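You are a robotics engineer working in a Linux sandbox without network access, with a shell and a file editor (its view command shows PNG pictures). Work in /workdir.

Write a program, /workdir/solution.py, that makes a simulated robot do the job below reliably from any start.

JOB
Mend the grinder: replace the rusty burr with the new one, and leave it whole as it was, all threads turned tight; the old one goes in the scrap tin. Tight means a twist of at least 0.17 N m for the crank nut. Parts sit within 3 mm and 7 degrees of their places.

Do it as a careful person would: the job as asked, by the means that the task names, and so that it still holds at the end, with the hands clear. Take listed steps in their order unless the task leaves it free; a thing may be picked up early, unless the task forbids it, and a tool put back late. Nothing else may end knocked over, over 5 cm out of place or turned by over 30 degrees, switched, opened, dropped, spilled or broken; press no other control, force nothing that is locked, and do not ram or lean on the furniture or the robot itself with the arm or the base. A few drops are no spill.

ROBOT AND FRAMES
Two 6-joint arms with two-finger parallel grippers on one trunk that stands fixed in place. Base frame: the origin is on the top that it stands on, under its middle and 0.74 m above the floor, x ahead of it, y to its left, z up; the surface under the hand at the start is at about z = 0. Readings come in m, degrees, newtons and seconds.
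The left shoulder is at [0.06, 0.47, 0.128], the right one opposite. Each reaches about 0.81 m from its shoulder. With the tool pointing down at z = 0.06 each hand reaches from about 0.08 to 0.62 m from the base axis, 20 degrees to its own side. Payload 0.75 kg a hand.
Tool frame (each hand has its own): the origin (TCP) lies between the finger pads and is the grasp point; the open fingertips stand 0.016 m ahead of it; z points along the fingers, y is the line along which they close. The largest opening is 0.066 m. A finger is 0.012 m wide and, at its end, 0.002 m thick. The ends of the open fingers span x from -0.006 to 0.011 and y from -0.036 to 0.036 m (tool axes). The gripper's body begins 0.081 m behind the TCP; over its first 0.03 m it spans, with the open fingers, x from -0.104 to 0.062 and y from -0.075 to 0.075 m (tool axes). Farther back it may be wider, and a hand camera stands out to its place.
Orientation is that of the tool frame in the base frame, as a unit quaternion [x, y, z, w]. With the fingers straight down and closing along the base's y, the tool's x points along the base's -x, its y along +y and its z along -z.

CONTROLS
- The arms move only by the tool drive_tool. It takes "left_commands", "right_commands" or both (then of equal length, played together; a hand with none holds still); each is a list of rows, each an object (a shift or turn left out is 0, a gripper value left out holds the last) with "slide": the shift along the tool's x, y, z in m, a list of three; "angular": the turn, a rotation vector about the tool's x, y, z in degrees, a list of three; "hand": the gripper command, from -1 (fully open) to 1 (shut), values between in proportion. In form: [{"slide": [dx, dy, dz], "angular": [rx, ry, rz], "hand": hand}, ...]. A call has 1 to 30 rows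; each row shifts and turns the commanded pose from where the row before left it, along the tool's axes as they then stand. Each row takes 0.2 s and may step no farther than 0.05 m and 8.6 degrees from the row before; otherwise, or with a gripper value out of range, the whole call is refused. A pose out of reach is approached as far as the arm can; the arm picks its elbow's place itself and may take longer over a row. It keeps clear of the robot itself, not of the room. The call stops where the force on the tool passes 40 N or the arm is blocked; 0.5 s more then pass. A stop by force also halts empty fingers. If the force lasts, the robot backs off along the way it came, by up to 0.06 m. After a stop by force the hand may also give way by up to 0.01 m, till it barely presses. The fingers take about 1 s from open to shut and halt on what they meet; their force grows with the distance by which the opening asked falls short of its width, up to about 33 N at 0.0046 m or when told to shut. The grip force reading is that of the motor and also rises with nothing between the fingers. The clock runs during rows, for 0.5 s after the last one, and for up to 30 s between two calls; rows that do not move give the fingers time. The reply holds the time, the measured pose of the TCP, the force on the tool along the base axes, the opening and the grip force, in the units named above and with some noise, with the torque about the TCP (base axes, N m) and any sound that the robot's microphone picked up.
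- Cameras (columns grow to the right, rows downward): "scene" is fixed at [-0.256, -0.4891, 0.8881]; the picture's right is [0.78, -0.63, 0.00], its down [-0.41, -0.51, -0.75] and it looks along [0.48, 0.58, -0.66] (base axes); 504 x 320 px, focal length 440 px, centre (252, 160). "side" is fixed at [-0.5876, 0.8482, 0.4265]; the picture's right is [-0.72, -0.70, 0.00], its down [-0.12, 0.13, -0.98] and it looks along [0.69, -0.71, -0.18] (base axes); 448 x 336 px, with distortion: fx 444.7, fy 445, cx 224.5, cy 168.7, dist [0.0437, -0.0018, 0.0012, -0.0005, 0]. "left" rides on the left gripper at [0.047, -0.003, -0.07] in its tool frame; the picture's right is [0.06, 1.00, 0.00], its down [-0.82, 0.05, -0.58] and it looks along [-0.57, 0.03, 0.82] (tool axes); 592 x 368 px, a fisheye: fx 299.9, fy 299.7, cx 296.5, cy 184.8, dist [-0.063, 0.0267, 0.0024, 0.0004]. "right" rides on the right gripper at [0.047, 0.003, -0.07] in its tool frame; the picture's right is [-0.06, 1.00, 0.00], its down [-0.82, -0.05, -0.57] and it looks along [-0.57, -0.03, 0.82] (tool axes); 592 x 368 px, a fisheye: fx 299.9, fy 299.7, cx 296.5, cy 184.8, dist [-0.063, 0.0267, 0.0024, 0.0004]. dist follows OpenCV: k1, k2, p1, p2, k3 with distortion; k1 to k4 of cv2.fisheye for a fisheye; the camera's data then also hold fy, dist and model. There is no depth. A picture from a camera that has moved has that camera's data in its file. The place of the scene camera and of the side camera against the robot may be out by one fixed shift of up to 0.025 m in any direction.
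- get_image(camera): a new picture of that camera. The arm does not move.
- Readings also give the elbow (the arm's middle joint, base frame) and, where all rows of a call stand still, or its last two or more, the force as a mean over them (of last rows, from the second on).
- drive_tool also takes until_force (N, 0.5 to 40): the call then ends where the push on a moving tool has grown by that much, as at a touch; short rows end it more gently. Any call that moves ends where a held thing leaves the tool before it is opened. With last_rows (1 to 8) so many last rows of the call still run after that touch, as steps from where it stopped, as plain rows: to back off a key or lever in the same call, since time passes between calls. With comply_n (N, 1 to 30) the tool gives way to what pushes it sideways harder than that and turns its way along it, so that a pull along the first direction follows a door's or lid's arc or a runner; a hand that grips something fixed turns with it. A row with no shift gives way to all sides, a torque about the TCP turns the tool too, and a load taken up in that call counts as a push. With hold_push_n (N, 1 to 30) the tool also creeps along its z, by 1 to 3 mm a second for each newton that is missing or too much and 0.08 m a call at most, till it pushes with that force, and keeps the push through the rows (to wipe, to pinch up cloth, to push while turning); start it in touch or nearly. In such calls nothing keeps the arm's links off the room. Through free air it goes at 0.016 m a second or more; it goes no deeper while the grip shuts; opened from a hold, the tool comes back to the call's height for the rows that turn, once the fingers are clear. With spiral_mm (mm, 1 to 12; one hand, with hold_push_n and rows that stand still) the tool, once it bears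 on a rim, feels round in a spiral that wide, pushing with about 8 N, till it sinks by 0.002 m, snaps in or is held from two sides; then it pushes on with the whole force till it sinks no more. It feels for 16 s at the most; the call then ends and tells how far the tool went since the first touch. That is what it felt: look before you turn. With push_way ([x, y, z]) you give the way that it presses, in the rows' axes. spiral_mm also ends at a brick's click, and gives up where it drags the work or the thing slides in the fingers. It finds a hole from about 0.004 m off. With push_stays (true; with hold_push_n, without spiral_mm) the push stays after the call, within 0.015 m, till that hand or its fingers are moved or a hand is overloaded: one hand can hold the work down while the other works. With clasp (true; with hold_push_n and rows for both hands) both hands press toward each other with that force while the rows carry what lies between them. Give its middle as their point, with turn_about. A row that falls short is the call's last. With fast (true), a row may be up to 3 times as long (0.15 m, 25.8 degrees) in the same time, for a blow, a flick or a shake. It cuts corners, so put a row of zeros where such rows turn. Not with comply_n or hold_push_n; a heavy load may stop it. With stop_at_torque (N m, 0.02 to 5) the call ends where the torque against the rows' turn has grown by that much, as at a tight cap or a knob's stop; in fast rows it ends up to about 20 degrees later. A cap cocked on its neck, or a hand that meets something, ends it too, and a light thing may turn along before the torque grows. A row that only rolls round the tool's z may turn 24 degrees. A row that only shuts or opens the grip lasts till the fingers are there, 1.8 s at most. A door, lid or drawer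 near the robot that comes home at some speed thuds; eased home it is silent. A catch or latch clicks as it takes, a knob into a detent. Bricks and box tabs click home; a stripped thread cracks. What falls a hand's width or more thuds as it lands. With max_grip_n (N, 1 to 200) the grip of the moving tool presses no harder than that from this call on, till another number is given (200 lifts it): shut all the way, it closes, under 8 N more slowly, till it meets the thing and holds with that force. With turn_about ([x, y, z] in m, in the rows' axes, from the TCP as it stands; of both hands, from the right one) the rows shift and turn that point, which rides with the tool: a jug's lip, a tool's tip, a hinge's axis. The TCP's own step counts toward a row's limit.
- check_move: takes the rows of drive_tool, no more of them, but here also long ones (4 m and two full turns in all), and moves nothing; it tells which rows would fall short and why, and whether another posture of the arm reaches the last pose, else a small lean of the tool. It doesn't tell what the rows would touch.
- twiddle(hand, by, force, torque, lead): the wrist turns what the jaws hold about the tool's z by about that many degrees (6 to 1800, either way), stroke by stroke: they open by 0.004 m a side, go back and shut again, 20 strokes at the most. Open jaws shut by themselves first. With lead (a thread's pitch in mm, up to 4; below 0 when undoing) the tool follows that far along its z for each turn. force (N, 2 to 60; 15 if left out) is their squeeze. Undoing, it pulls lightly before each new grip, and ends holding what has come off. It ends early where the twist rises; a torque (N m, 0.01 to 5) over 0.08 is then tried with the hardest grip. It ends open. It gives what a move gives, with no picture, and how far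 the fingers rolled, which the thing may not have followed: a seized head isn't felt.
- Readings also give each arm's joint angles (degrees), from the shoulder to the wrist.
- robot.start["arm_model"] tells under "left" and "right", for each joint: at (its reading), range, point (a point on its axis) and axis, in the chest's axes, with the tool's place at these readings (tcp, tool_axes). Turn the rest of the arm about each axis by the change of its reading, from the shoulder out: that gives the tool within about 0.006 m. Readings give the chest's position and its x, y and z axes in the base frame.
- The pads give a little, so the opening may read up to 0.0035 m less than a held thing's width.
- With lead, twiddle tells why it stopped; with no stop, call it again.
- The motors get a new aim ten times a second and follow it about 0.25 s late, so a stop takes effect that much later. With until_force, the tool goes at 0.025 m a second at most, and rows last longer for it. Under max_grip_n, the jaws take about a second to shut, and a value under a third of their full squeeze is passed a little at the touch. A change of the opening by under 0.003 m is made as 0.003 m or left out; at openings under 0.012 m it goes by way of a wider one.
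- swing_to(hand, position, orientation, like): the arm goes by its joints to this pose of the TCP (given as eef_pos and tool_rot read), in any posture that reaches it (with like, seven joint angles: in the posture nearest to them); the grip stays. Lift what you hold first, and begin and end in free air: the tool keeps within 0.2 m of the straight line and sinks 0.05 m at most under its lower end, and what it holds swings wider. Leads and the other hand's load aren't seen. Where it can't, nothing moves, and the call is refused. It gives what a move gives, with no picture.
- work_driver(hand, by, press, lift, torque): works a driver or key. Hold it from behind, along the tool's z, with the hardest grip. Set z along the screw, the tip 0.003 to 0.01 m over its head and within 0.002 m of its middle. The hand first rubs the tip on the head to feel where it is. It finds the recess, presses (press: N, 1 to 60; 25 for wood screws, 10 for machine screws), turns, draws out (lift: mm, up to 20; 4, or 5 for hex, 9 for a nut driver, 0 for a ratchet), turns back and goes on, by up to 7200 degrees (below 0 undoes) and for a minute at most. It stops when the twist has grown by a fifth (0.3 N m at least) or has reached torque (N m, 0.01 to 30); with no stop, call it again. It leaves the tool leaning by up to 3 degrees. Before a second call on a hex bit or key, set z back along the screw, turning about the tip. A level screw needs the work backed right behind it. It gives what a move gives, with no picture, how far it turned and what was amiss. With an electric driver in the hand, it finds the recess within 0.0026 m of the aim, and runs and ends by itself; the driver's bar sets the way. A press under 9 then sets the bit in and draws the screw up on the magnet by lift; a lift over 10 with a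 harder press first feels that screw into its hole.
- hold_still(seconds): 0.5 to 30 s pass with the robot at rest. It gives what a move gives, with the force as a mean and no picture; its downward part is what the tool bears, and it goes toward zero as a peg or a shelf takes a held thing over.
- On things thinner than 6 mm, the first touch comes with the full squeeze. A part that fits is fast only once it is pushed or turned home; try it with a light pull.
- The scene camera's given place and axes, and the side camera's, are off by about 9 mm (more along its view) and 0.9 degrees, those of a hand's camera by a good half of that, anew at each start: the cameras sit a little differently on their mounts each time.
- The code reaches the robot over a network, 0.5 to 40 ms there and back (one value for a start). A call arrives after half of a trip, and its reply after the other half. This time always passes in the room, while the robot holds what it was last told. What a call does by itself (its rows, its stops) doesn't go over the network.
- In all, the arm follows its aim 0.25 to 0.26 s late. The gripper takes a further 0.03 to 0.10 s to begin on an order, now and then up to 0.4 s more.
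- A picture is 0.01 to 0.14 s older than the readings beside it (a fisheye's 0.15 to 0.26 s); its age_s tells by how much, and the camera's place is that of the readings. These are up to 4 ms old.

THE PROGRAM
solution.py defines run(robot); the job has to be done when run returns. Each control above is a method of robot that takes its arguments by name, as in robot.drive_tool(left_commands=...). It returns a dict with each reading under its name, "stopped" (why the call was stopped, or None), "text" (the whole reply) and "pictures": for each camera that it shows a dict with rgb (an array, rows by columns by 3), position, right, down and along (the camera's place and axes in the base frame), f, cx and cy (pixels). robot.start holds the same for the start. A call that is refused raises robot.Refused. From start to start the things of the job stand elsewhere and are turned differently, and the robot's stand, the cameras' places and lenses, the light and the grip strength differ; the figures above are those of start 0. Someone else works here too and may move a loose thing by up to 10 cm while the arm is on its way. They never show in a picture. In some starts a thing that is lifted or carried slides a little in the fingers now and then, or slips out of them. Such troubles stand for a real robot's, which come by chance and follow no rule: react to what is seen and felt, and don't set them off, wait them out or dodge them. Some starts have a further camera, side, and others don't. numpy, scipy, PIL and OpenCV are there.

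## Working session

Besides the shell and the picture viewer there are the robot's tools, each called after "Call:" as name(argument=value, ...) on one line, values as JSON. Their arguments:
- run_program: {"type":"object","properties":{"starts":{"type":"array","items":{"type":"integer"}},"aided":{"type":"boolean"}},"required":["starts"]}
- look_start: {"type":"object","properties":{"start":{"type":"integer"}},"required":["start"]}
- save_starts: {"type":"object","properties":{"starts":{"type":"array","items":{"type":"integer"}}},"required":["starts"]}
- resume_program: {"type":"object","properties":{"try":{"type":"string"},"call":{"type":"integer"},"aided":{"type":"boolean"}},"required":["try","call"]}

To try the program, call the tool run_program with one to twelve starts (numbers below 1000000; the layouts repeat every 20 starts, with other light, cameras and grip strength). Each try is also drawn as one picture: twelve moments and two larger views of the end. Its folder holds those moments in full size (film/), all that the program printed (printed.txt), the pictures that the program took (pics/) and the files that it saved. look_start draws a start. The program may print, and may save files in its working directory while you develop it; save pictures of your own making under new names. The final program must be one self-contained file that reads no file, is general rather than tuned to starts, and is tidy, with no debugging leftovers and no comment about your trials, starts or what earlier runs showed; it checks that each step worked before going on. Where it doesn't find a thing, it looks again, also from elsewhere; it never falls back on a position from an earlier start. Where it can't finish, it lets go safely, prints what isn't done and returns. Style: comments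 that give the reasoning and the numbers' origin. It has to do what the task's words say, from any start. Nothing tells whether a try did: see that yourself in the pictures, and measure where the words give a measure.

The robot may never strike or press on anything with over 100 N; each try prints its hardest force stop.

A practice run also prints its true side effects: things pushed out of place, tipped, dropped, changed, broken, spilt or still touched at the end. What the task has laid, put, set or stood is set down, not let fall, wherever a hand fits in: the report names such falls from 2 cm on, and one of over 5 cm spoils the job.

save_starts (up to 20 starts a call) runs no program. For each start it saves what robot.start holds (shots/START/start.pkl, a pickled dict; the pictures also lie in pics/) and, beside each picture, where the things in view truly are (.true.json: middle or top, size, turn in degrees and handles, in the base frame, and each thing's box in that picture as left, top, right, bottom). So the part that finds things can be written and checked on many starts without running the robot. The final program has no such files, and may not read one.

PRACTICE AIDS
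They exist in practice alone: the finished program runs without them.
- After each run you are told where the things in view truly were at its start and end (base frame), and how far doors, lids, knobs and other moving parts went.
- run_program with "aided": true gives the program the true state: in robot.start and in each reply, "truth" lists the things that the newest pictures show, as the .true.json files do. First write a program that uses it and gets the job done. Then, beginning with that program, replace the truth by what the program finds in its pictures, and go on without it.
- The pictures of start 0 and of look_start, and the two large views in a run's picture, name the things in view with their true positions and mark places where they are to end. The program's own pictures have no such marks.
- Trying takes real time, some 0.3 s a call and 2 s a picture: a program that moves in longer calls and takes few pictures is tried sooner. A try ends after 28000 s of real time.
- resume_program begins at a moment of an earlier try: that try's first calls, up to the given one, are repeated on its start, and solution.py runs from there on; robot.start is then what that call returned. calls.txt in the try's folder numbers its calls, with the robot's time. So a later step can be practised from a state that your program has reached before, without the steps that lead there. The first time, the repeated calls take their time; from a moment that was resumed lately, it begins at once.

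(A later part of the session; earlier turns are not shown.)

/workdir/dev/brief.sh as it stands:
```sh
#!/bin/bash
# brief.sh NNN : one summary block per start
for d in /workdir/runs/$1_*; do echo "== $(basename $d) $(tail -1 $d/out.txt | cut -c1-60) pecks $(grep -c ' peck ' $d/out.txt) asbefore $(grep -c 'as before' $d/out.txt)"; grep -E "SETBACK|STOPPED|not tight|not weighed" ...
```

```bash
cd /workdir && bash dev/brief.sh 042 | head -150
```

```text
== 042_start132 [620 p62 942s] END 0 942.3 pecks 7 asbefore 1
[577 p57 894s]   not tight 0.09 [0.   0.17 0.23 0.27 0.24 0.2  0.21 0.21 0.18 0.07 0.1 ] 0.0234
[592 p57 910s]   not tight 0.09 [0.   0.2  0.24 0.18 0.16 0.11 0.03 0.   0.14 0.18 0.23] 0.0234
== 042_start133 [722 p68 1002s] END 0 1002.4 pecks 15 asbefore 3
[253 p37 430s] SETBACK the new burr does not lie as it did
[567 p55 754s] SETBACK the crank does not go on
== 042_start134 [572 p65 874s] END 0 873.8 pecks 2 asbefore 0
[305 p43 500s] SETBACK the hopper does not lie as it did
[542 p60 835s]   not tight 0.1 [0.   0.18 0.14 0.1  0.08 0.05 0.07 0.13 0.19 0.21 0.2 ] 0.0232
== 042_start135 [578 p62 864s] END 0 864.5 pecks 4 asbefore 0
== 042_start136 [526 p62 843s] END 0 843.4 pecks 0 asbefore 0
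== 042_start137 [617 p71 933s] END 0 932.6 pecks 0 asbefore 1
[373 p48 576s] SETBACK the crank does not lie as it did
[575 p66 885s]   not tight 0.13 [0.   0.1  0.14 0.17 0.21 0.19 0.13 0.17 0.11 0.06 0.06] 0.0234
[589 p66 900s]   not tight 0.13 [0.   0.22 0.18 0.13 0.13 0.13 0.05 0.03 0.03 0.18 0.23] 0.0232
== 042_start138 [628 p73 930s] END 0 929.6 pecks 3 asbefore 0
[251 p38 422s] SETBACK the rusty burr does not lie as it did
== 042_start139 [650 p80 1028s] END 0 1027.5 pecks 1 asbefore 0
[388 p50 578s] SETBACK the crank slipped out of the fingers
[398 p52 593s] SETBACK the crank does not lie as it did
== 042_start140 [597 p73 924s] END 0 923.7 pecks 1 asbefore 0
[433 p55 633s] SETBACK the crank nut is not where it was
== 042_start141 [561 p62 873s] END 0 872.7 pecks 1 asbefore 0
[515 p57 814s]   not tight 0.12 [0.   0.26 0.25 0.26 0.23 0.28 0.2  0.18 0.14 0.15 0.1 ] 0.0238
[529 p57 829s]   not tight 0.12 [ 0.    0.19  0.22  0.16  0.17  0.12  0.09  0.1  -0.02  0.1   0.17] 0.0231
== 042_start142 [630 p69 932s] END 0 931.6 pecks 5 asbefore 1
[178 p25 322s] SETBACK the hopper slipped out of the fingers
[317 p47 520s] SETBACK the hopper does not lie as it did
== 042_start143 [541 p62 820s] END 0 820.0 pecks 1 asbefore 0
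```

```bash
cd /workdir && cat build.py && python3 build.py final && wc -l solution.py && awk 'length>100' solution.py | head; grep -n "say(\|trace(\|#D\|pickle\|open(" solution.py | head; python3 -m pyflakes solution.py 2>&1 | head
```

```text
"""python3 build.py dev [run step] | final"""
import sys,glob,re
src=''.join(open(f).read() for f in sorted(glob.glob('/workdir/src/*.py')))
if sys.argv[1]=='dev':
    src=open('/workdir/dev/debug.py').read()+''.join(l for l in src.splitlines(True) if not l.rstrip().endswith('#F'))
    if len(sys.argv)>2: src=src.replace('RESUME = None',f'RESUME = {(sys.argv[2],int(sys.argv[3]),*sys.argv[4:])}')
else:
    src=''.join(l for l in src.splitlines(True) if not l.rstrip().endswith('#D')).replace('  #F\n','\n')
compile(src,'solution.py','exec')
open('/workdir/solution.py','w').write(src); print(len(src.splitlines()),'lines')
2210 lines
2210 solution.py
51:    sine, cosine = np.linalg.norm(axis), (np.trace(R) - 1) / 2
python3.13: No module named pyflakes
```

Call:
run_program(starts=[144,145,146,147,148,149,150,151,152,153,154,155])

```text
start 144: the program ran to its end; ended at 815 s after 502 calls; force stops 0; side effects: none; picture: runs/043_start144/film.png
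truly, at the start (base frame, m): new burr middle [0.196, 0.165, 0.011], turned -137.0 degrees; grinder hopper middle [0.245, 0.0, 0.138], turned -90.0 degrees; grinder crank middle [0.245, -0.042, 0.189], turned -90.0 degrees; crank nut middle [0.245, 0.0, 0.188], turned -90.0 degrees; rusty burr middle [0.245, 0.0, 0.108], turned -90.0 degrees; scrap tin top [0.132, -0.24, 0.004], turned -128.0 degrees; grinder drawer middle [0.227, 0.0, 0.028], slid to 0.0 (shut 0.0, open 0.065); scrap tin middle [0.132, -0.24, 0.013], turned -128.0 degrees; leaflet middle [0.551, 0.067, 0.133], turned -92.0 degrees
truly, at the end (base frame, m): new burr middle [0.245, -0.001, 0.108], turned -90.0 degrees; grinder hopper middle [0.245, -0.001, 0.138], turned -90.0 degrees; grinder crank middle [0.245, -0.042, 0.189], turned -91.0 degrees; crank nut middle [0.245, 0.0, 0.189], turned 8.0 degrees; rusty burr middle [0.13, -0.241, 0.015], turned -121.0 degrees; scrap tin top [0.132, -0.24, 0.004], turned -128.0 degrees; scrap tin middle [0.132, -0.24, 0.013], turned -128.0 degrees
truly, parts that move: grinder drawer slides from 0 (shut) to 65 (open) mm: 0 at the start, 0 to 0 on the way, 0 at the end
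The grinder is mended; its crank nut is turned to 0.27 N m.

start 145: the program ran to its end; ended at 846 s after 544 calls; force stops 0; side effects: none; picture: runs/043_start145/film.png
truly, at the start (base frame, m): new burr middle [0.359, 0.216, 0.011], turned 31.0 degrees; grinder hopper middle [0.295, 0.05, 0.138], turned -90.0 degrees; grinder crank middle [0.295, 0.008, 0.189], turned -90.0 degrees; crank nut middle [0.295, 0.05, 0.188], turned -90.0 degrees; rusty burr middle [0.295, 0.05, 0.108], turned -90.0 degrees; scrap tin top [0.41, -0.21, 0.004], turned -73.0 degrees; grinder drawer middle [0.277, 0.05, 0.028], slid to 0.0 (shut 0.0, open 0.065); leaflet middle [0.59, 0.185, 0.133], turned -107.0 degrees; scrap tin middle [0.41, -0.21, 0.013], turned -73.0 degrees
truly, at the end (base frame, m): new burr middle [0.295, 0.05, 0.108], turned -90.0 degrees; grinder hopper middle [0.295, 0.05, 0.138], turned -90.0 degrees; grinder crank middle [0.295, 0.008, 0.189], turned -91.0 degrees; crank nut middle [0.295, 0.05, 0.189], turned -19.0 degrees; rusty burr middle [0.409, -0.208, 0.015], turned 180.0 degrees; scrap tin top [0.41, -0.21, 0.004], turned -73.0 degrees; scrap tin middle [0.41, -0.21, 0.013], turned -73.0 degrees
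truly, parts that move: grinder drawer slides from 0 (shut) to 65 (open) mm: 0 at the start, 0 to 0 on the way, 0 at the end
The grinder is mended; its crank nut is turned to 0.29 N m.

start 146: the program ran to its end; ended at 965 s after 645 calls; force stops 0; side effects: none; picture: runs/043_start146/film.png
truly, at the start (base frame, m): new burr middle [0.165, 0.362, 0.011], turned -178.0 degrees; grinder hopper middle [0.195, 0.05, 0.138], turned -90.0 degrees; grinder crank middle [0.195, 0.008, 0.189], turned -90.0 degrees; crank nut middle [0.195, 0.05, 0.188], turned -90.0 degrees; rusty burr middle [0.195, 0.05, 0.108], turned -90.0 degrees; scrap tin top [0.136, -0.172, 0.004], turned -53.0 degrees; leaflet middle [0.435, 0.114, 0.133], turned -94.0 degrees; grinder drawer middle [0.177, 0.05, 0.028], slid to 0.0 (shut 0.0, open 0.065)
truly, at the end (base frame, m): new burr middle [0.196, 0.05, 0.108], turned 90.0 degrees; grinder hopper middle [0.195, 0.05, 0.138], turned -90.0 degrees; grinder crank middle [0.195, 0.008, 0.189], turned -91.0 degrees; crank nut middle [0.195, 0.05, 0.189], turned -20.0 degrees; rusty burr middle [0.135, -0.167, 0.015], turned -120.0 degrees; scrap tin top [0.136, -0.172, 0.004], turned -53.0 degrees
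truly, parts that move: grinder drawer slides from 0 (shut) to 65 (open) mm: 0 at the start, 0 to 0 on the way, 0 at the end
Trying again: the hopper slipped out of the fingers.
Trying again: the hopper slipped out of the fingers.
The grinder is mended; its crank nut is turned to 0.29 N m.

start 147: the program ran to its end; ended at 864 s after 572 calls; force stops 0; side effects: none; picture: runs/043_start147/film.png
truly, at the start (base frame, m): new burr middle [0.385, 0.011, 0.011], turned -174.0 degrees; grinder hopper middle [0.245, -0.05, 0.138], turned -90.0 degrees; grinder crank middle [0.245, -0.092, 0.189], turned -90.0 degrees; crank nut middle [0.245, -0.05, 0.188], turned -90.0 degrees; rusty burr middle [0.245, -0.05, 0.108], turned -90.0 degrees; scrap tin top [0.388, -0.254, 0.004], turned -89.0 degrees; grinder drawer middle [0.227, -0.05, 0.028], slid to 0.0 (shut 0.0, open 0.065); scrap tin middle [0.388, -0.254, 0.013], turned -89.0 degrees
truly, at the end (base frame, m): new burr middle [0.245, -0.05, 0.108], turned -90.0 degrees; grinder hopper middle [0.245, -0.051, 0.138], turned -90.0 degrees; grinder crank middle [0.244, -0.092, 0.189], turned -91.0 degrees; crank nut middle [0.245, -0.05, 0.189], turned -119.0 degrees; rusty burr middle [0.388, -0.253, 0.015], turned -150.0 degrees; scrap tin top [0.388, -0.254, 0.004], turned -89.0 degrees; scrap tin middle [0.388, -0.254, 0.013], turned -89.0 degrees
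truly, parts that move: grinder drawer slides from 0 (shut) to 65 (open) mm: 0 at the start, 0 to 0 on the way, 0 at the end
Trying again: the fingers did not close on the crank nut.
Trying again: the crank nut does not lie as it did.
The grinder is mended; its crank nut is turned to 0.26 N m.

start 148: the program ran to its end; ended at 882 s after 600 calls; force stops 0; side effects: none; picture: runs/043_start148/film.png
truly, at the start (base frame, m): new burr middle [0.279, 0.257, 0.011], turned 103.0 degrees; grinder hopper middle [0.295, 0.1, 0.138], turned -90.0 degrees; grinder crank middle [0.295, 0.058, 0.189], turned -90.0 degrees; crank nut middle [0.295, 0.1, 0.188], turned -90.0 degrees; rusty burr middle [0.295, 0.1, 0.108], turned -90.0 degrees; scrap tin top [0.186, -0.209, 0.004], turned -67.0 degrees; grinder drawer middle [0.277, 0.1, 0.028], slid to 0.0 (shut 0.0, open 0.065); leaflet middle [0.516, 0.11, 0.133], turned -88.0 degrees; scrap tin middle [0.186, -0.209, 0.013], turned -67.0 degrees
truly, at the end (base frame, m): new burr middle [0.295, 0.1, 0.108], turned 89.0 degrees; grinder hopper middle [0.296, 0.1, 0.138], turned -90.0 degrees; grinder crank middle [0.294, 0.058, 0.189], turned -91.0 degrees; crank nut middle [0.295, 0.1, 0.189], turned -21.0 degrees; rusty burr middle [0.185, -0.207, 0.015], turned -89.0 degrees; scrap tin top [0.186, -0.209, 0.004], turned -67.0 degrees; scrap tin middle [0.186, -0.209, 0.013], turned -67.0 degrees
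truly, parts that move: grinder drawer slides from 0 (shut) to 65 (open) mm: 0 at the start, 0 to 0 on the way, 0 at the end
The grinder is mended; its crank nut is turned to 0.27 N m.

start 149: the program ran to its end; ended at 865 s after 573 calls; force stops 0; side effects: none; picture: runs/043_start149/film.png
truly, at the start (base frame, m): new burr middle [0.225, 0.262, 0.011], turned 99.0 degrees; grinder hopper middle [0.245, 0.0, 0.138], turned -90.0 degrees; grinder crank middle [0.245, -0.042, 0.189], turned -90.0 degrees; crank nut middle [0.245, 0.0, 0.188], turned -90.0 degrees; rusty burr middle [0.245, 0.0, 0.108], turned -90.0 degrees; scrap tin top [0.32, -0.222, 0.004], turned -79.0 degrees; grinder drawer middle [0.227, 0.0, 0.028], slid to 0.0 (shut 0.0, open 0.065); scrap tin middle [0.32, -0.222, 0.013], turned -79.0 degrees; leaflet middle [0.551, 0.001, 0.133], turned -75.0 degrees
truly, at the end (base frame, m): new burr middle [0.246, 0.0, 0.108], turned 90.0 degrees; grinder hopper middle [0.245, 0.0, 0.138], turned -93.0 degrees; grinder crank middle [0.245, -0.042, 0.189], turned -91.0 degrees; crank nut middle [0.245, 0.0, 0.189], turned -64.0 degrees; rusty burr middle [0.32, -0.222, 0.015], turned -150.0 degrees; scrap tin top [0.32, -0.222, 0.004], turned -79.0 degrees; scrap tin middle [0.32, -0.222, 0.013], turned -79.0 degrees
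truly, parts that move: grinder drawer slides from 0 (shut) to 65 (open) mm: 0 at the start, 0 to 0 on the way, 0 at the end
The grinder is mended; its crank nut is turned to 0.32 N m.

start 150: the program ran to its end; ended at 815 s after 541 calls; force stops 0; side effects: none; picture: runs/043_start150/film.png
truly, at the start (base frame, m): new burr middle [0.238, 0.152, 0.011], turned -138.0 degrees; grinder hopper middle [0.245, 0.0, 0.138], turned -90.0 degrees; grinder crank middle [0.245, -0.042, 0.189], turned -90.0 degrees; crank nut middle [0.245, 0.0, 0.188], turned -90.0 degrees; rusty burr middle [0.245, 0.0, 0.108], turned -90.0 degrees; scrap tin top [0.344, -0.18, 0.004], turned -114.0 degrees; grinder drawer middle [0.227, 0.0, 0.028], slid to 0.0 (shut 0.0, open 0.065); scrap tin middle [0.344, -0.18, 0.013], turned -114.0 degrees
truly, at the end (base frame, m): new burr middle [0.245, -0.001, 0.108], turned -90.0 degrees; grinder hopper middle [0.244, 0.0, 0.138], turned -90.0 degrees; grinder crank middle [0.245, -0.042, 0.189], turned -91.0 degrees; crank nut middle [0.245, 0.0, 0.189], turned 97.0 degrees; rusty burr middle [0.341, -0.181, 0.015], turned -179.0 degrees; scrap tin top [0.344, -0.18, 0.004], turned -114.0 degrees; scrap tin middle [0.344, -0.18, 0.013], turned -114.0 degrees
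truly, parts that move: grinder drawer slides from 0 (shut) to 65 (open) mm: 0 at the start, 0 to 0 on the way, 0 at the end
The grinder is mended; its crank nut is turned to 0.27 N m.

start 151: the program ran to its end; ended at 836 s after 556 calls; force stops 0; side effects: none; picture: runs/043_start151/film.png
truly, at the start (base frame, m): new burr middle [0.219, 0.198, 0.011], turned -88.0 degrees; grinder hopper middle [0.295, 0.05, 0.138], turned -90.0 degrees; grinder crank middle [0.295, 0.008, 0.189], turned -90.0 degrees; crank nut middle [0.295, 0.05, 0.188], turned -90.0 degrees; rusty burr middle [0.295, 0.05, 0.108], turned -90.0 degrees; scrap tin top [0.404, -0.145, 0.004], turned -123.0 degrees; grinder drawer middle [0.277, 0.05, 0.028], slid to 0.0 (shut 0.0, open 0.065); leaflet middle [0.532, 0.181, 0.133], turned -99.0 degrees
truly, at the end (base frame, m): new burr middle [0.296, 0.05, 0.108], turned -90.0 degrees; grinder hopper middle [0.295, 0.05, 0.138], turned -91.0 degrees; grinder crank middle [0.294, 0.008, 0.189], turned -91.0 degrees; crank nut middle [0.295, 0.05, 0.189], turned -3.0 degrees; rusty burr middle [0.402, -0.147, 0.015], turned -123.0 degrees; scrap tin top [0.404, -0.145, 0.004], turned -123.0 degrees; leaflet middle [0.532, 0.181, 0.133], turned -99.0 degrees
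truly, parts that move: grinder drawer slides from 0 (shut) to 65 (open) mm: 0 at the start, 0 to 0 on the way, 0 at the end
The grinder is mended; its crank nut is turned to 0.27 N m.

start 152: the program ran to its end; ended at 880 s after 574 calls; force stops 0; side effects: none; picture: runs/043_start152/film.png
truly, at the start (base frame, m): new burr middle [0.205, 0.163, 0.011], turned -80.0 degrees; grinder hopper middle [0.295, 0.0, 0.138], turned -90.0 degrees; grinder crank middle [0.295, -0.042, 0.189], turned -90.0 degrees; crank nut middle [0.295, 0.0, 0.188], turned -90.0 degrees; rusty burr middle [0.295, 0.0, 0.108], turned -90.0 degrees; scrap tin top [0.24, -0.174, 0.004], turned -77.0 degrees; scrap tin middle [0.24, -0.174, 0.013], turned -77.0 degrees
truly, at the end (base frame, m): new burr middle [0.295, 0.0, 0.108], turned -88.0 degrees; grinder hopper middle [0.295, 0.0, 0.138], turned -90.0 degrees; grinder crank middle [0.295, -0.042, 0.189], turned -91.0 degrees; crank nut middle [0.295, 0.0, 0.189], turned 25.0 degrees; rusty burr middle [0.244, -0.173, 0.015], turned -119.0 degrees; scrap tin top [0.24, -0.174, 0.004], turned -77.0 degrees; scrap tin middle [0.24, -0.174, 0.013], turned -77.0 degrees
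truly, parts that move: grinder drawer slides from 0 (shut) to 65 (open) mm: 0 at the start, 0 to 0 on the way, 0 at the end
The grinder is mended; its crank nut is turned to 0.33 N m.

start 153: the program ran to its end; ended at 716 s after 377 calls; force stops 1, the hardest at 40 N; side effects: none; picture: runs/043_start153/film.png
truly, at the start (base frame, m): new burr middle [0.354, 0.114, 0.011], turned 16.0 degrees; grinder hopper middle [0.245, 0.0, 0.138], turned -90.0 degrees; grinder crank middle [0.245, -0.042, 0.189], turned -90.0 degrees; crank nut middle [0.245, 0.0, 0.188], turned -90.0 degrees; rusty burr middle [0.245, 0.0, 0.108], turned -90.0 degrees; scrap tin top [0.298, -0.256, 0.004], turned -54.0 degrees; scrap tin middle [0.298, -0.256, 0.013], turned -54.0 degrees; grinder drawer middle [0.227, 0.0, 0.028], slid to 0.0 (shut 0.0, open 0.065); leaflet middle [0.587, -0.075, 0.133], turned -93.0 degrees
truly, at the end (base frame, m): new burr middle [0.361, 0.106, 0.025], turned 31.0 degrees; grinder hopper middle [0.401, -0.097, 0.031], turned -126.0 degrees; grinder crank middle [0.127, -0.248, 0.02], turned -128.0 degrees; crank nut middle [0.133, -0.138, 0.007], turned 19.0 degrees; rusty burr middle [0.301, -0.257, 0.015], turned -118.0 degrees; scrap tin top [0.298, -0.256, 0.004], turned -54.0 degrees; grinder drawer middle [0.227, 0.0, 0.028], slid to 0.0 (shut 0.0, open 0.065); leaflet middle [0.587, -0.075, 0.133], turned -93.0 degrees; scrap tin middle [0.298, -0.256, 0.013], turned -54.0 degrees
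truly, parts that move: grinder drawer slides from 0 (shut) to 65 (open) mm: 0 at the start, 0 to 0 on the way, 0 at the end
Trying again: the new burr slipped out of the fingers.
Trying again: the new burr is not where it was.
Trying again: the right arm stopped in row 1 (right hand): the force on the tool passed its limit at 40 N (the readings are from after the stop); the commanded pose is now the measured one.
Trying again: the right hand has no clear way to [ 0.28 -0.47  0.32].
Trying again: the right hand has no clear way to [ 0.28 -0.47  0.32].
Trying again: the right hand has no clear way to [ 0.28 -0.47  0.32].
Trying again: the right hand has no clear way to [ 0.28 -0.47  0.32].
Trying again: the right hand has no clear way to [ 0.28 -0.47  0.32].
Trying again: the right hand has no clear way to [ 0.28 -0.47  0.32].
Trying again: the right hand has no clear way to [ 0.28 -0.47  0.32].
Trying again: the right hand has no clear way to [ 0.28 -0.47  0.32].
Trying again: the right hand has no clear way to [ 0.28 -0.47  0.32].
Stopped: the new burr could not be brought to the seat. Not done: seat the new burr; put the hopper back; put the crank back; screw the crank nut tight; see that all is in its place.
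The right hand is not clear yet: the right hand has no clear way to [ 0.28 -0.47  0.32].
The right hand is not clear yet: the right hand has no clear way to [ 0.28 -0.47  0.32].
The right hand is not clear yet: the right hand has no clear way to [ 0.28 -0.47  0.32].

start 154: the program ran to its end; ended at 817 s after 539 calls; force stops 0; side effects: none; picture: runs/043_start154/film.png
truly, at the start (base frame, m): new burr middle [0.19, 0.18, 0.011], turned -51.0 degrees; grinder hopper middle [0.295, 0.05, 0.138], turned -90.0 degrees; grinder crank middle [0.295, 0.008, 0.189], turned -90.0 degrees; crank nut middle [0.295, 0.05, 0.188], turned -90.0 degrees; rusty burr middle [0.295, 0.05, 0.108], turned -90.0 degrees; scrap tin top [0.23, -0.226, 0.004], turned -70.0 degrees; scrap tin middle [0.23, -0.226, 0.013], turned -70.0 degrees
truly, at the end (base frame, m): new burr middle [0.295, 0.049, 0.108], turned -90.0 degrees; grinder hopper middle [0.295, 0.05, 0.138], turned -90.0 degrees; grinder crank middle [0.295, 0.008, 0.189], turned -91.0 degrees; crank nut middle [0.295, 0.05, 0.189], turned -22.0 degrees; rusty burr middle [0.23, -0.226, 0.015], turned -120.0 degrees; scrap tin top [0.23, -0.226, 0.004], turned -70.0 degrees; scrap tin middle [0.23, -0.226, 0.013], turned -70.0 degrees
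truly, parts that move: grinder drawer slides from 0 (shut) to 65 (open) mm: 0 at the start, 0 to 0 on the way, 0 at the end
The grinder is mended; its crank nut is turned to 0.34 N m.

start 155: the program ran to its end; ended at 884 s after 617 calls; force stops 0; side effects: none; picture: runs/043_start155/film.png
truly, at the start (base frame, m): new burr middle [0.309, 0.208, 0.011], turned -171.0 degrees; grinder hopper middle [0.295, 0.05, 0.138], turned -90.0 degrees; grinder crank middle [0.295, 0.008, 0.189], turned -90.0 degrees; crank nut middle [0.295, 0.05, 0.188], turned -90.0 degrees; rusty burr middle [0.295, 0.05, 0.108], turned -90.0 degrees; scrap tin top [0.288, -0.215, 0.004], turned -114.0 degrees; scrap tin middle [0.288, -0.215, 0.013], turned -114.0 degrees
truly, at the end (base frame, m): new burr middle [0.294, 0.049, 0.108], turned -90.0 degrees; grinder hopper middle [0.295, 0.049, 0.138], turned -90.0 degrees; grinder crank middle [0.295, 0.008, 0.189], turned -91.0 degrees; crank nut middle [0.295, 0.05, 0.189], turned 0.0 degrees; rusty burr middle [0.29, -0.214, 0.015], turned -120.0 degrees; scrap tin top [0.288, -0.215, 0.004], turned -114.0 degrees; scrap tin middle [0.288, -0.215, 0.013], turned -114.0 degrees
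truly, parts that move: grinder drawer slides from 0 (shut) to 65 (open) mm: 0 at the start, 0 to 0 on the way, 0 at the end
The grinder is mended; its crank nut is turned to 0.30 N m.
```

```bash
cd /workdir && sed -n 1,520p solution.py
```

```text
"""Mends the grinder: nut, crank and hopper come off, the rusty burr goes into the scrap tin, the
new burr takes its place, and hopper, crank and nut go back on.

The arms are soft and their readings are degrees off, while the parts fit the shaft within a
millimetre. So everything is measured with the hands' own cameras, by laying the outline of a
simple solid model on the picture. The grinder stands fast and serves to correct the readings;
a held part is measured in the fingers just before it goes on. Each part is looked at again after
it has been let go, and is taken up anew from wherever it lies if it is not where it belongs.

Lengths are in metres and angles in radians unless a comment says otherwise.
"""

import contextlib
import functools
import itertools
import math
from collections import Counter, namedtuple

import cv2
import numpy as np
from numpy.linalg import inv
from scipy.optimize import nnls
from scipy.spatial.transform import Rotation

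MM = 0.001
DEG = math.pi / 180
UP = np.array([0.0, 0.0, 1.0])


class Trouble(Exception):
    """The job cannot be finished; the message says why."""


class Lost(Trouble):
    """A thing is not to be found, or lies where no hand can get at it."""


class Setback(Trouble):
    """A step went wrong in a way that a fresh look and another try may mend."""


# ---------------------------------------------------------------- poses (4 x 4 matrices)

def rot(vector):
    return cv2.Rodrigues(np.asarray(vector, float))[0]


def rotvec(R):
    """The rotation vector; the quick formula fails near half a turn."""
    axis = np.array([R[2, 1] - R[1, 2], R[0, 2] - R[2, 0], R[1, 0] - R[0, 1]]) / 2
    sine, cosine = np.linalg.norm(axis), (np.trace(R) - 1) / 2
    if cosine < -0.9:
        return Rotation.from_matrix(R).as_rotvec()
    return axis if sine < 1e-9 else axis * math.atan2(sine, cosine) / sine


def pose(place=(0, 0, 0), R=None):
    T = np.eye(4)
    T[:3, 3] = place
    if R is not None:
        T[:3, :3] = R
    return T


def upright(x, y, z, yaw=0.0):
    return pose((x, y, z), rot(yaw * UP))


def apply(T, points):
    return np.asarray(points) @ T[:3, :3].T + T[:3, 3]


def gap(A, B):
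    """Shift and turn, along the outer frame's axes, that take pose A to pose B."""
    return np.r_[B[:3, 3] - A[:3, 3], rotvec(B[:3, :3] @ A[:3, :3].T)]


def moved(T, step):
    return pose(T[:3, 3] + step[:3], rot(step[3:]) @ T[:3, :3])


def raised(T, height):
    return pose(height * UP) @ T


def yaw_of(T):
    return math.atan2(T[1, 0] - T[0, 1], T[0, 0] + T[1, 1])


def heading_of(tool):
    """The way the hand's camera looks, told by the line along which the fingers close."""
    return math.atan2(-tool[0, 1], tool[1, 1])


def tilt_of(T):
    return math.acos(min(1.0, max(-1.0, T[2, 2])))


def wrap(angle, period=2 * math.pi):
    return (angle + period / 2) % period - period / 2


def toward(angle):
    return np.array([math.cos(angle), math.sin(angle), 0.0])


def square_up(axes):
    """The rotation nearest to three axes that are given to a few decimals."""
    u, _, v = np.linalg.svd(np.array(axes, float).T)
    return u @ v


def downward(heading, lean=0.0):
    """Fingers down, the hand camera looking toward heading, the fingers leaning that way."""
    return rot(heading * UP) @ rot([0, -lean, 0]) @ np.diag([-1.0, 1.0, -1.0])


# ---------------------------------------------------------------- pictures

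# Colour of each material as log(r/g), log(g/b) and log brightness, then their spreads. They are
# sampled from pictures balanced on the table top, which takes out the light and the colour cast.
COLOURS = {
    "table": ((0.12, 0.29, 5.10), (0.045, 0.07, 0.25)),
    "wood": ((0.41, 0.50, 4.60), (0.09, 0.13, 0.42)),
    "green": ((-0.50, 0.36, 3.75), (0.25, 0.18, 0.55)),
    "brass": ((0.33, 1.40, 4.30), (0.13, 0.40, 0.60)),
    "black": ((0.09, 0.10, 3.75), (0.09, 0.11, 0.42)),
    "red": ((1.35, 0.12, 4.20), (0.35, 0.18, 0.45)),
    "rust": ((0.49, 0.28, 3.95), (0.09, 0.09, 0.45)),
    "steel": ((0.06, 0.08, 5.00), (0.07, 0.09, 0.42)),
}
# Steel takes the colour of what it mirrors, so any edge will do for it.
LOOSE = ("any", "steel", "mirror")


def sample(image, pixels):
    """The image's values at an array of (column, row) pairs, between the pixels too."""
    grid = np.asarray(pixels, np.float32).reshape(len(pixels), -1, 2)
    values = cv2.remap(image, grid[..., 0], grid[..., 1], cv2.INTER_LINEAR,
                       borderMode=cv2.BORDER_REPLICATE)
    return values.reshape(*np.shape(pixels)[:-1], *image.shape[2:])


class View:
    """A hand's fisheye picture, and for each material how well each pixel matches it."""

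    def __init__(self, picture):
        raw = np.asarray(picture["rgb"], np.float32)
        self.height, self.width = raw.shape[:2]
        self.focal = np.array([picture["f"], picture["fy"]])
        self.centre = np.array([picture["cx"], picture["cy"]])
        self.dist = picture["dist"]
        self.T = pose(picture["position"],
                      square_up([picture["right"], picture["down"], picture["along"]]))
        self.rgb = cv2.GaussianBlur(raw, (0, 0), 0.6)
        # 8 grey levels are added so that the grain of dark pixels does not count as colour.
        logs = np.log(self.rgb + 8)
        colour = np.dstack([logs[..., 0] - logs[..., 1], logs[..., 1] - logs[..., 2],
                            np.log(self.rgb.mean(2) + 8)])
        table = np.float32(COLOURS["table"][0])
        on_table = (np.abs(colour - table) < (0.13, 0.14, 0.45)).all(2) & (raw.max(2) < 252)
        if on_table.mean() > 0.04:
            colour -= np.median(colour[on_table], 0) - table
        like = {name: np.exp(-0.5 * (((colour - np.float32(mean)) / np.float32(spread)) ** 2)
                             .sum(2)) / np.float32(np.prod(spread))
                for name, (mean, spread) in COLOURS.items()}
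        total = sum(like.values()) + 0.02
        self.like = {name: value / total for name, value in like.items()}
        self.like["any"] = 1 - self.like["table"]
        self.blurred = {name: cv2.GaussianBlur(value, (0, 0), 1.5)
                        for name, value in self.like.items()}
        self.hidden = np.zeros(raw.shape[:2], np.uint8)

    def stretch(self, angle):
        """By how much the lens stretches an angle from its axis (OpenCV's fisheye model)."""
        k, square = self.dist, angle * angle
        return 1 + square * (k[0] + square * (k[1] + square * (k[2] + square * k[3])))

    def project(self, points):
        """Pixels of points given in the camera's frame."""
        X = np.asarray(points, float)
        r = np.hypot(X[..., 0], X[..., 1]) + 1e-12
        angle = np.minimum(np.arctan2(r, X[..., 2]), 1.5)
        return X[..., :2] * (angle * self.stretch(angle) / r)[..., None] * self.focal + self.centre

    def rays(self, pixels):
        """Unit rays in the camera's frame."""
        xy = (np.asarray(pixels, float) - self.centre) / self.focal
        angle = r = np.linalg.norm(xy, axis=-1, keepdims=True) + 1e-12
        for _ in range(6):
            angle = r / self.stretch(angle)
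        return np.concatenate([xy / r * np.sin(angle), np.cos(angle)], -1)

    def shows(self, pixels, margin=4):
        inside = ((pixels > margin) & (pixels < (self.width - 1 - margin,
                                                 self.height - 1 - margin))).all(-1)
        return inside & (sample(self.hidden, pixels) == 0)

    def match(self, stuff, points):
        """How much the picture looks like a material at points of the room, and which it shows."""
        pixels = self.project(apply(inv(self.T), points))
        shown = self.shows(pixels)
        return sample(self.like[stuff], pixels) * shown, shown


# ---------------------------------------------------------------- solids and their outlines

class Lathe:
    """A profile of (radius, height) points in mm, swept round an upright axis. rims are the
    points that make an edge. Those of a sharp solid show even against its own material."""

    def __init__(self, stuff, profile, rims=None, at=(0, 0), sharp=False):
        self.stuff, self.sharp, self.profile = stuff, sharp, np.array(profile, float) * MM
        self.rims = range(len(profile)) if rims is None else rims
        self.at = np.array([*at, 0]) * MM
        self.centre = self.at + self.profile[:, 1].mean() * UP
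        self.hull = self.at + np.array([r * toward(a) + z * UP for r, z in self.profile
                                        for a in np.arange(0, 6.2, 0.4 if r > 0.015 else 1)])

    def hit(self, eye, rays):
        """How far from eye each ray first meets the solid."""
        o, (dx, dy, dz) = eye - self.at, rays.T
        best = np.full(len(rays), np.inf)
        with np.errstate(divide="ignore", invalid="ignore"):
            for (r0, z0), (r1, z1) in zip(self.profile[:-1], self.profile[1:]):
                if z0 == z1:
                    t = (z0 - o[2]) / dz
                    r = np.hypot(o[0] + t * dx, o[1] + t * dy)
                    best = np.where((t > 0) & (t < best) & ((r - r0) * (r - r1) <= 0), t, best)
                    continue
                slope = (r1 - r0) / (z1 - z0)
                r = r0 + slope * (o[2] - z0)
                a = dx * dx + dy * dy - (slope * dz) ** 2
                b = o[0] * dx + o[1] * dy - r * slope * dz
                root = np.sqrt(b * b - a * (o[0] ** 2 + o[1] ** 2 - r * r))
                for t in ((-b - root) / a, (-b + root) / a):
                    z = o[2] + t * dz
                    best = np.where((t > 0) & (t < best) & ((z - z0) * (z - z1) <= 0), t, best)
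        return best

    def edges(self, eye, step):
        """Points and tangents of the rims, and of the flanks where the sight grazes them."""
        o, points, tangents = eye - self.at, [np.zeros((0, 3))], [np.zeros((0, 3))]
        for r, z in self.profile[list(self.rims)]:
            a = np.linspace(0, 2 * np.pi, max(16, int(2 * np.pi * r / step)), endpoint=False)
            points.append(np.c_[r * np.cos(a), r * np.sin(a), np.full(len(a), z)])
            tangents.append(np.c_[-np.sin(a), np.cos(a), 0 * a])
        for (r0, z0), (r1, z1) in zip(self.profile[:-1], self.profile[1:]):
            if abs(z1 - z0) < 2 * MM:
                continue
            graze = (r0 + (r1 - r0) / (z1 - z0) * (o[2] - z0)) / (math.hypot(*o[:2]) + 1e-9)
            if abs(graze) > 0.98:
                continue
            count = max(1, int(abs(z1 - z0) / step))
            for side in (-1, 1):
                out = toward(math.atan2(o[1], o[0]) + side * math.acos(graze))
                a, b = r0 * out + z0 * UP, r1 * out + z1 * UP
                points.append(a + np.outer((np.arange(count) + 0.5) / count, b - a))
                tangents.append(np.tile((b - a) / np.linalg.norm(b - a), (count, 1)))
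        return np.vstack(points) + self.at, np.vstack(tangents)


class Box:
    """A block between the given x, y and z limits in mm."""

    def __init__(self, stuff, x, y, z, sharp=False):
        self.stuff, self.sharp = stuff, sharp
        self.low, self.high = np.array([x, y, z], float).T * MM
        self.centre = (self.low + self.high) / 2
        self.hull = np.stack(np.meshgrid(*[np.linspace(a, b, 2 + int((b - a) / 0.02)) for a, b
                                           in zip(self.low, self.high)]), -1).reshape(-1, 3)

    def hit(self, eye, rays):
        """How far from eye each ray first meets the block."""
        with np.errstate(divide="ignore", invalid="ignore"):
            a, b = (self.low - eye) / rays, (self.high - eye) / rays
        near, far = np.minimum(a, b).max(1), np.maximum(a, b).min(1)
        return np.where((near <= far) & (near > 0), near, np.inf)

    def edges(self, _eye, step):
        """Points and tangents of the twelve edges, which are the same from anywhere."""
        points, tangents = [], []
        for i, j, k in ((0, 1, 2), (1, 2, 0), (2, 0, 1)):
            length = self.high[i] - self.low[i]
            count = int(length / step)
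            for a in (self.low, self.high):
                for b in (self.low, self.high):
                    line = np.zeros((count, 3))
                    line[:, i] = self.low[i] + (np.arange(count) + 0.5) / max(count, 1) * length
                    line[:, j], line[:, k] = a[j], b[k]
                    points.append(line)
                    tangents.append(np.tile(np.eye(3)[i], (count, 1)))
        return np.vstack(points), np.vstack(tangents)


def cast(items, rays):
    """Depth and index (-1: none) of the first of the (solid, pose) items that each ray meets."""
    depths = np.array([solid.hit(inv(T)[:3, 3], rays @ T[:3, :3]) for solid, T in items])
    first = depths.min(0)
    return first, np.where(np.isfinite(first), depths.argmin(0), -1)


# Edge points in the camera's frame, their pixels, outward normals and the material within.
Outline = namedtuple("Outline", "points pixels normals stuff")


def normals_of(view, points, tangents):
    pixels = view.project(points)
    along = view.project(points + 1e-4 * tangents) - pixels
    along /= np.linalg.norm(along, axis=1, keepdims=True) + 1e-12
    return pixels, np.c_[along[:, 1], -along[:, 0]]


def outline(view, solids, T, others=(), spacing=5):
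    """Visible edges of solids at pose T where the material changes; others may hide them."""
    eye = inv(T)[:3, 3]
    step = spacing * np.linalg.norm(eye - solids[0].centre) / view.focal[0]
    found = [solid.edges(eye, step) for solid in solids]
    owner = np.concatenate([np.full(len(points), i) for i, (points, _) in enumerate(found)])
    points = apply(T, np.vstack([points for points, _ in found]))
    pixels, normals = normals_of(view, points, np.vstack([t for _, t in found]) @ T[:3, :3].T)
    keep = view.shows(pixels)
    if not keep.any():
        return Outline(*[np.zeros((0, n)) for n in (3, 2, 2)], np.zeros(0, str))
    owner, points, pixels, normals = owner[keep], points[keep], pixels[keep], normals[keep]
    items = [(solid, T) for solid in solids] + list(others)
    depth, index = cast(items, view.rays(np.vstack([pixels, pixels + normals, pixels - normals])))
    depth, (_, ahead, behind) = depth[:len(pixels)], np.split(index, 3)
    # Rays a pixel to either side of an edge tell what lies within and without it.
    flip = (ahead == owner) & (behind != owner)
    normals[flip] *= -1
    inner, outer = np.where(flip, ahead, behind), np.where(flip, behind, ahead)
    stuff = np.array([solid.stuff for solid, _ in items] + ["none"])
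    covered = np.linalg.norm(points, axis=1) - depth
    # A steel wall that stands upright mirrors the table, and so has no outline against it.
    unseen = (stuff[inner] == "mirror") & (abs(view.T[2, :3] @ T[:3, 2]) > 0.7)
    border = (covered < 4 * MM) & (inner == owner) & (stuff[inner] != stuff[outer]) & ~unseen
    crease = (covered < MM) & np.array([solid.sharp for solid in solids])[owner]
    keep = np.r_[np.flatnonzero(border), np.flatnonzero(crease)]
    # Edges that are seen one upon another count once.
    keep = keep[np.unique(pixels[keep] // 3 @ (1, 1000), return_index=True)[1]]
    return Outline(points[keep], pixels[keep], normals[keep],
                   np.where(border, stuff[inner], "any")[keep])


# ---------------------------------------------------------------- fitting outlines to a picture

def find_edges(view, edge, reach):
    """How far along each normal the material ends (pixels), and how sure that is (0 to 1)."""
    s = np.arange(-reach - 2, reach + 2.01, 0.5)
    across = np.c_[-edge.normals[:, 1], edge.normals[:, 0]]
    grid = (edge.pixels[:, None, None] + s[None, :, None, None] * edge.normals[:, None, None]
            + np.array([-1, 0, 1])[None, None, :, None] * across[:, None, None])
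    rgb = sample(view.rgb, grid).mean(2)
    like = np.zeros(rgb.shape[:2])
    for stuff in set(edge.stuff):
        mine = edge.stuff == stuff
        like[mine] = -s / 8 if stuff in LOOSE else sample(view.like[stuff], grid[mine]).mean(2)
    change = np.linalg.norm(rgb[:, 2:] - rgb[:, :-2], axis=2)[:, 2:-2]
    inner, s = change[:, 1:-1], s[4:-4]
    contrast = inner / (rgb.mean(2)[:, 4:-4] + 20)
    # An edge is a peak of change at which the material stops. A contrast of 12 % stands clear
    # of the grain and counts in full; among equals the stronger and the nearer one wins.
    score = (((inner >= change[:, :-2]) & (inner > change[:, 2:]))
             * np.clip(like[:, :-8] - like[:, 8:], 0, 1) * np.minimum(contrast / 0.12, 1)
             * (1 + 0.3 * np.minimum(contrast, 1)) * (1 - 0.3 * (s / reach) ** 2))
    rows, best = np.arange(len(score)), score.argmax(1)
    a, b, c = (change[rows, best + i] for i in range(3))
    score = score[rows, best]
    return (s[best] + np.clip(0.25 * (a - c) / np.minimum(a - 2 * b + c, -1e-6), -0.5, 0.5),
            np.minimum(score / 0.5, 1) * (score > 0.12))


def best_shift(view, edge, reach):
    """The shift in pixels that lays an outline best over its materials, and how well it lies."""
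    steps = np.linspace(-reach, reach, 2 * int(reach / 2.5) + 1) * (reach >= 2.5)
    shifts = np.stack(np.meshgrid(steps, steps), -1).reshape(-1, 2)
    total = np.zeros(len(shifts))
    groups = [(stuff, np.flatnonzero(edge.stuff == stuff))
              for stuff in sorted(set(edge.stuff) & set(COLOURS))]
    # Steel seldom shows its own colour, but the table stops on one side of its edges.
    if len(edge.stuff) and np.isin(edge.stuff, LOOSE).all():
        groups.append(("any", np.arange(len(edge.stuff))))
    for stuff, mine in groups:
        some, like = mine[::max(1, len(mine) // 60)], view.blurred[stuff]
        at, out = edge.pixels[some][:, None] + shifts, 3 * edge.normals[some][:, None]
        step = sample(like, at - out) - sample(like, at + out)
        total += len(mine) ** 0.5 * (np.abs(step) if stuff == "any" else step).mean(0)
    return shifts[total.argmax()], total.max()


# A fitted pose, its information matrix (shift and turn of the frame that was fitted), the share of
# the outline that the picture bears out, the number of such points, and whether that is proof.
Fit = namedtuple("Fit", "T info share count sure")
NO_FIT = Fit(np.eye(4), np.zeros((6, 6)), 0.0, 0, False)


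def fit(view, outline_at, guess, spread, about, shift=0, reaches=(9, 6, 4, 3, 2, 2)):
    """Moves a pose (in the camera's frame) till its outline lies on the picture's edges.

    spread is how far the guess is trusted, as shifts and turns of the frame "about" that rides
    on the thing; with shift, the outline is first sought that many pixels round the guess.
    Then its points seek their edges within ever smaller reaches, in pixels.
    """
    start = T = guess @ about
    prior = np.diag(1 / np.square(spread))
    for reach in ([None] if shift else []) + list(reaches):
        edge = outline_at(T @ inv(about))
        if len(edge.pixels) < 12:
            return NO_FIT
        slope = np.stack([((view.project(edge.points + 1e-5 * axis) - edge.pixels)
                           * edge.normals).sum(1) / 1e-5 for axis in T[:3, :3].T], 1)
        J = np.c_[slope, np.cross(apply(inv(T), edge.points), slope)]
        if reach is None:
            off, sure, reach = edge.normals @ best_shift(view, edge, shift)[0], 1.0, 1000
        else:
            off, sure = find_edges(view, edge, reach)
        back, step = gap(np.eye(4), inv(T) @ start), np.zeros(6)
        for _ in range(5):
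            # Neighbouring points share their errors, so each counts as good to one pixel.
            weight = sure / (1 + ((off - J @ step) / max(0.5, reach / 4)) ** 2)
            info = J.T @ (J * weight[:, None])
            step = np.linalg.solve(info + prior, J.T @ (weight * off) + prior @ back)
        T = T @ moved(np.eye(4), step)
    good = (sure > 0) & (np.abs(off - J @ step) < 1.2)
    # Print and clutter can bear out half of any outline by chance, and more of a short one for
    # which any edge will do.
    chance = 0.55 + 0.17 * np.isin(edge.stuff, LOOSE).mean() * min(1, 140 / len(good))
    return Fit(T @ inv(about), info, good.mean(), int(good.sum()),
               good.mean() > chance and good.sum() >= 16)


# ---------------------------------------------------------------- the things of the job

# The fingers' largest opening.
OPEN = 0.066
# The middle of the pads' last centimetre, in the tool frame.
PAD = np.array([4, 0, 14]) * MM
# Heights over the table.
SHAFT_TIP = 194 * MM
DECK = 97 * MM
TIN_FLOOR = 4 * MM
ALL_ROUND = range(-165, 181, 15)

# A disc or ring by which a thing is first noticed: material, centre, inner and outer radius.
Blob = namedtuple("Blob", "stuff centre inner outer")
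# The tool's pose in a part's frame, the opening that it reads there, and how awkward that is.
# A rough grip only gets hold of the part somehow, and may turn it as the fingers shut.
Grip = namedtuple("Grip", "T width cost rough", defaults=[False])


class Thing:
    """Something to be found in pictures. Its sizes are in mm, measured in close pictures; those
    of the grinder's parts are given as they sit in the whole grinder, crank toward -y.
    T is its pose as last known, seen tells whether nothing has happened to it since, and upset
    whether it may ever have tumbled.

    It looks the same after a turn by period (0: any turn). rests are the ways it can lie on a
    table, as a tilt about y after a turn about z, in degrees.
    """

    def __init__(self, name, solids, blobs, period=2 * math.pi, rests=((0, 0),)):
        self.name, self.solids, self.period = name, solids, period
        self.blobs = [Blob(stuff, np.array(centre) * MM, inner * MM, outer * MM)
                      for stuff, centre, inner, outer in blobs]
        self.rests = [rot([0, tilt * DEG, 0]) @ rot(turn * DEG * UP) for tilt, turn in rests]
        self.hull = np.vstack([solid.hull for solid in solids])
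        self.foot = self.hull[:, 2].min()
        self.middle = pose((self.hull.min(0) + self.hull.max(0)) / 2)
        self.size = np.linalg.norm(np.ptp(self.hull, axis=0))
        self.T, self.seen, self.upset, self.marks = None, False, False, []

    def points(self, T=None):
        return apply(self.T if T is None else T, self.hull)

    def centre(self, T=None):
        return ((self.T if T is None else T) @ self.middle)[:3, 3]

    def alike(self, T):
        """Of the poses that look like T, the one nearest to the last known."""
        turn = 0 if self.T is None else yaw_of(inv(self.T) @ T)
        return T @ upright(0, 0, 0, (wrap(turn, self.period) if self.period else 0) - turn)

    def levelled(self, T):
        """A thing that seems to lie nearly flat does lie flat, the more so if it never tumbled."""
        lean = np.cross(T[:3, 2], UP) * np.sign(T[2, 2])
        if np.linalg.norm(lean) > (5 if self.upset else 20) * DEG:
            return T
        return pose(self.centre(T), rot(lean) @ T[:3, :3]) @ inv(self.middle)

    def lying(self, place, R):
        """The pose with the turn R whose middle is over place and whose lowest point is at it."""
        T = pose(place, R) @ inv(self.middle)
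        return raised(T, place[2] - self.points(T)[:, 2].min())


class Part(Thing):
    """A thing that is carried. On the way to its seat it has to enter something at each of the
    heights in gates. With its grips it can be seated; rescues take it up however it has fallen.
    On its side it rests just as well after a turn about its axis by roll."""

    def __init__(self, name, solids, blobs, period, rests, roll, gates, grips, rescues):
        super().__init__(name, solids, blobs, period, rests)
        self.gates, self.grips, self.rescues = [gate * MM for gate in gates], grips, rescues
        self.marks = [solid for solid in solids if isinstance(solid, Box) and period == math.pi]
        self.pad = apply(grips[0].T, PAD)[2]
        self.clear = SHAFT_TIP - self.foot
        self.layings = np.array([rest @ rot(turn * DEG * UP) for rest in self.rests
                                 for turn in range(0, 360, roll)])

    def clearance(self, grip, ups):
        """The open hand's least height over a table on which the part lies, for each of the
        directions ups in its frame. The hand may lean 4 degrees more than is read."""
        shape = hand_points(opening(grip.width))
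        hand = apply(grip.T, shape) @ ups.T - 4 * DEG * (PAD[2] - shape[:, 2:])
        return hand.min(0) - (self.hull @ ups.T).min(0)

    def laying(self, grip, upright_worth=2.0):
        """The best way to lay the part down with a grip, and its price. That counts the part's
        tilt, the hand's lean and, most of all, any want of room for the hand."""
```

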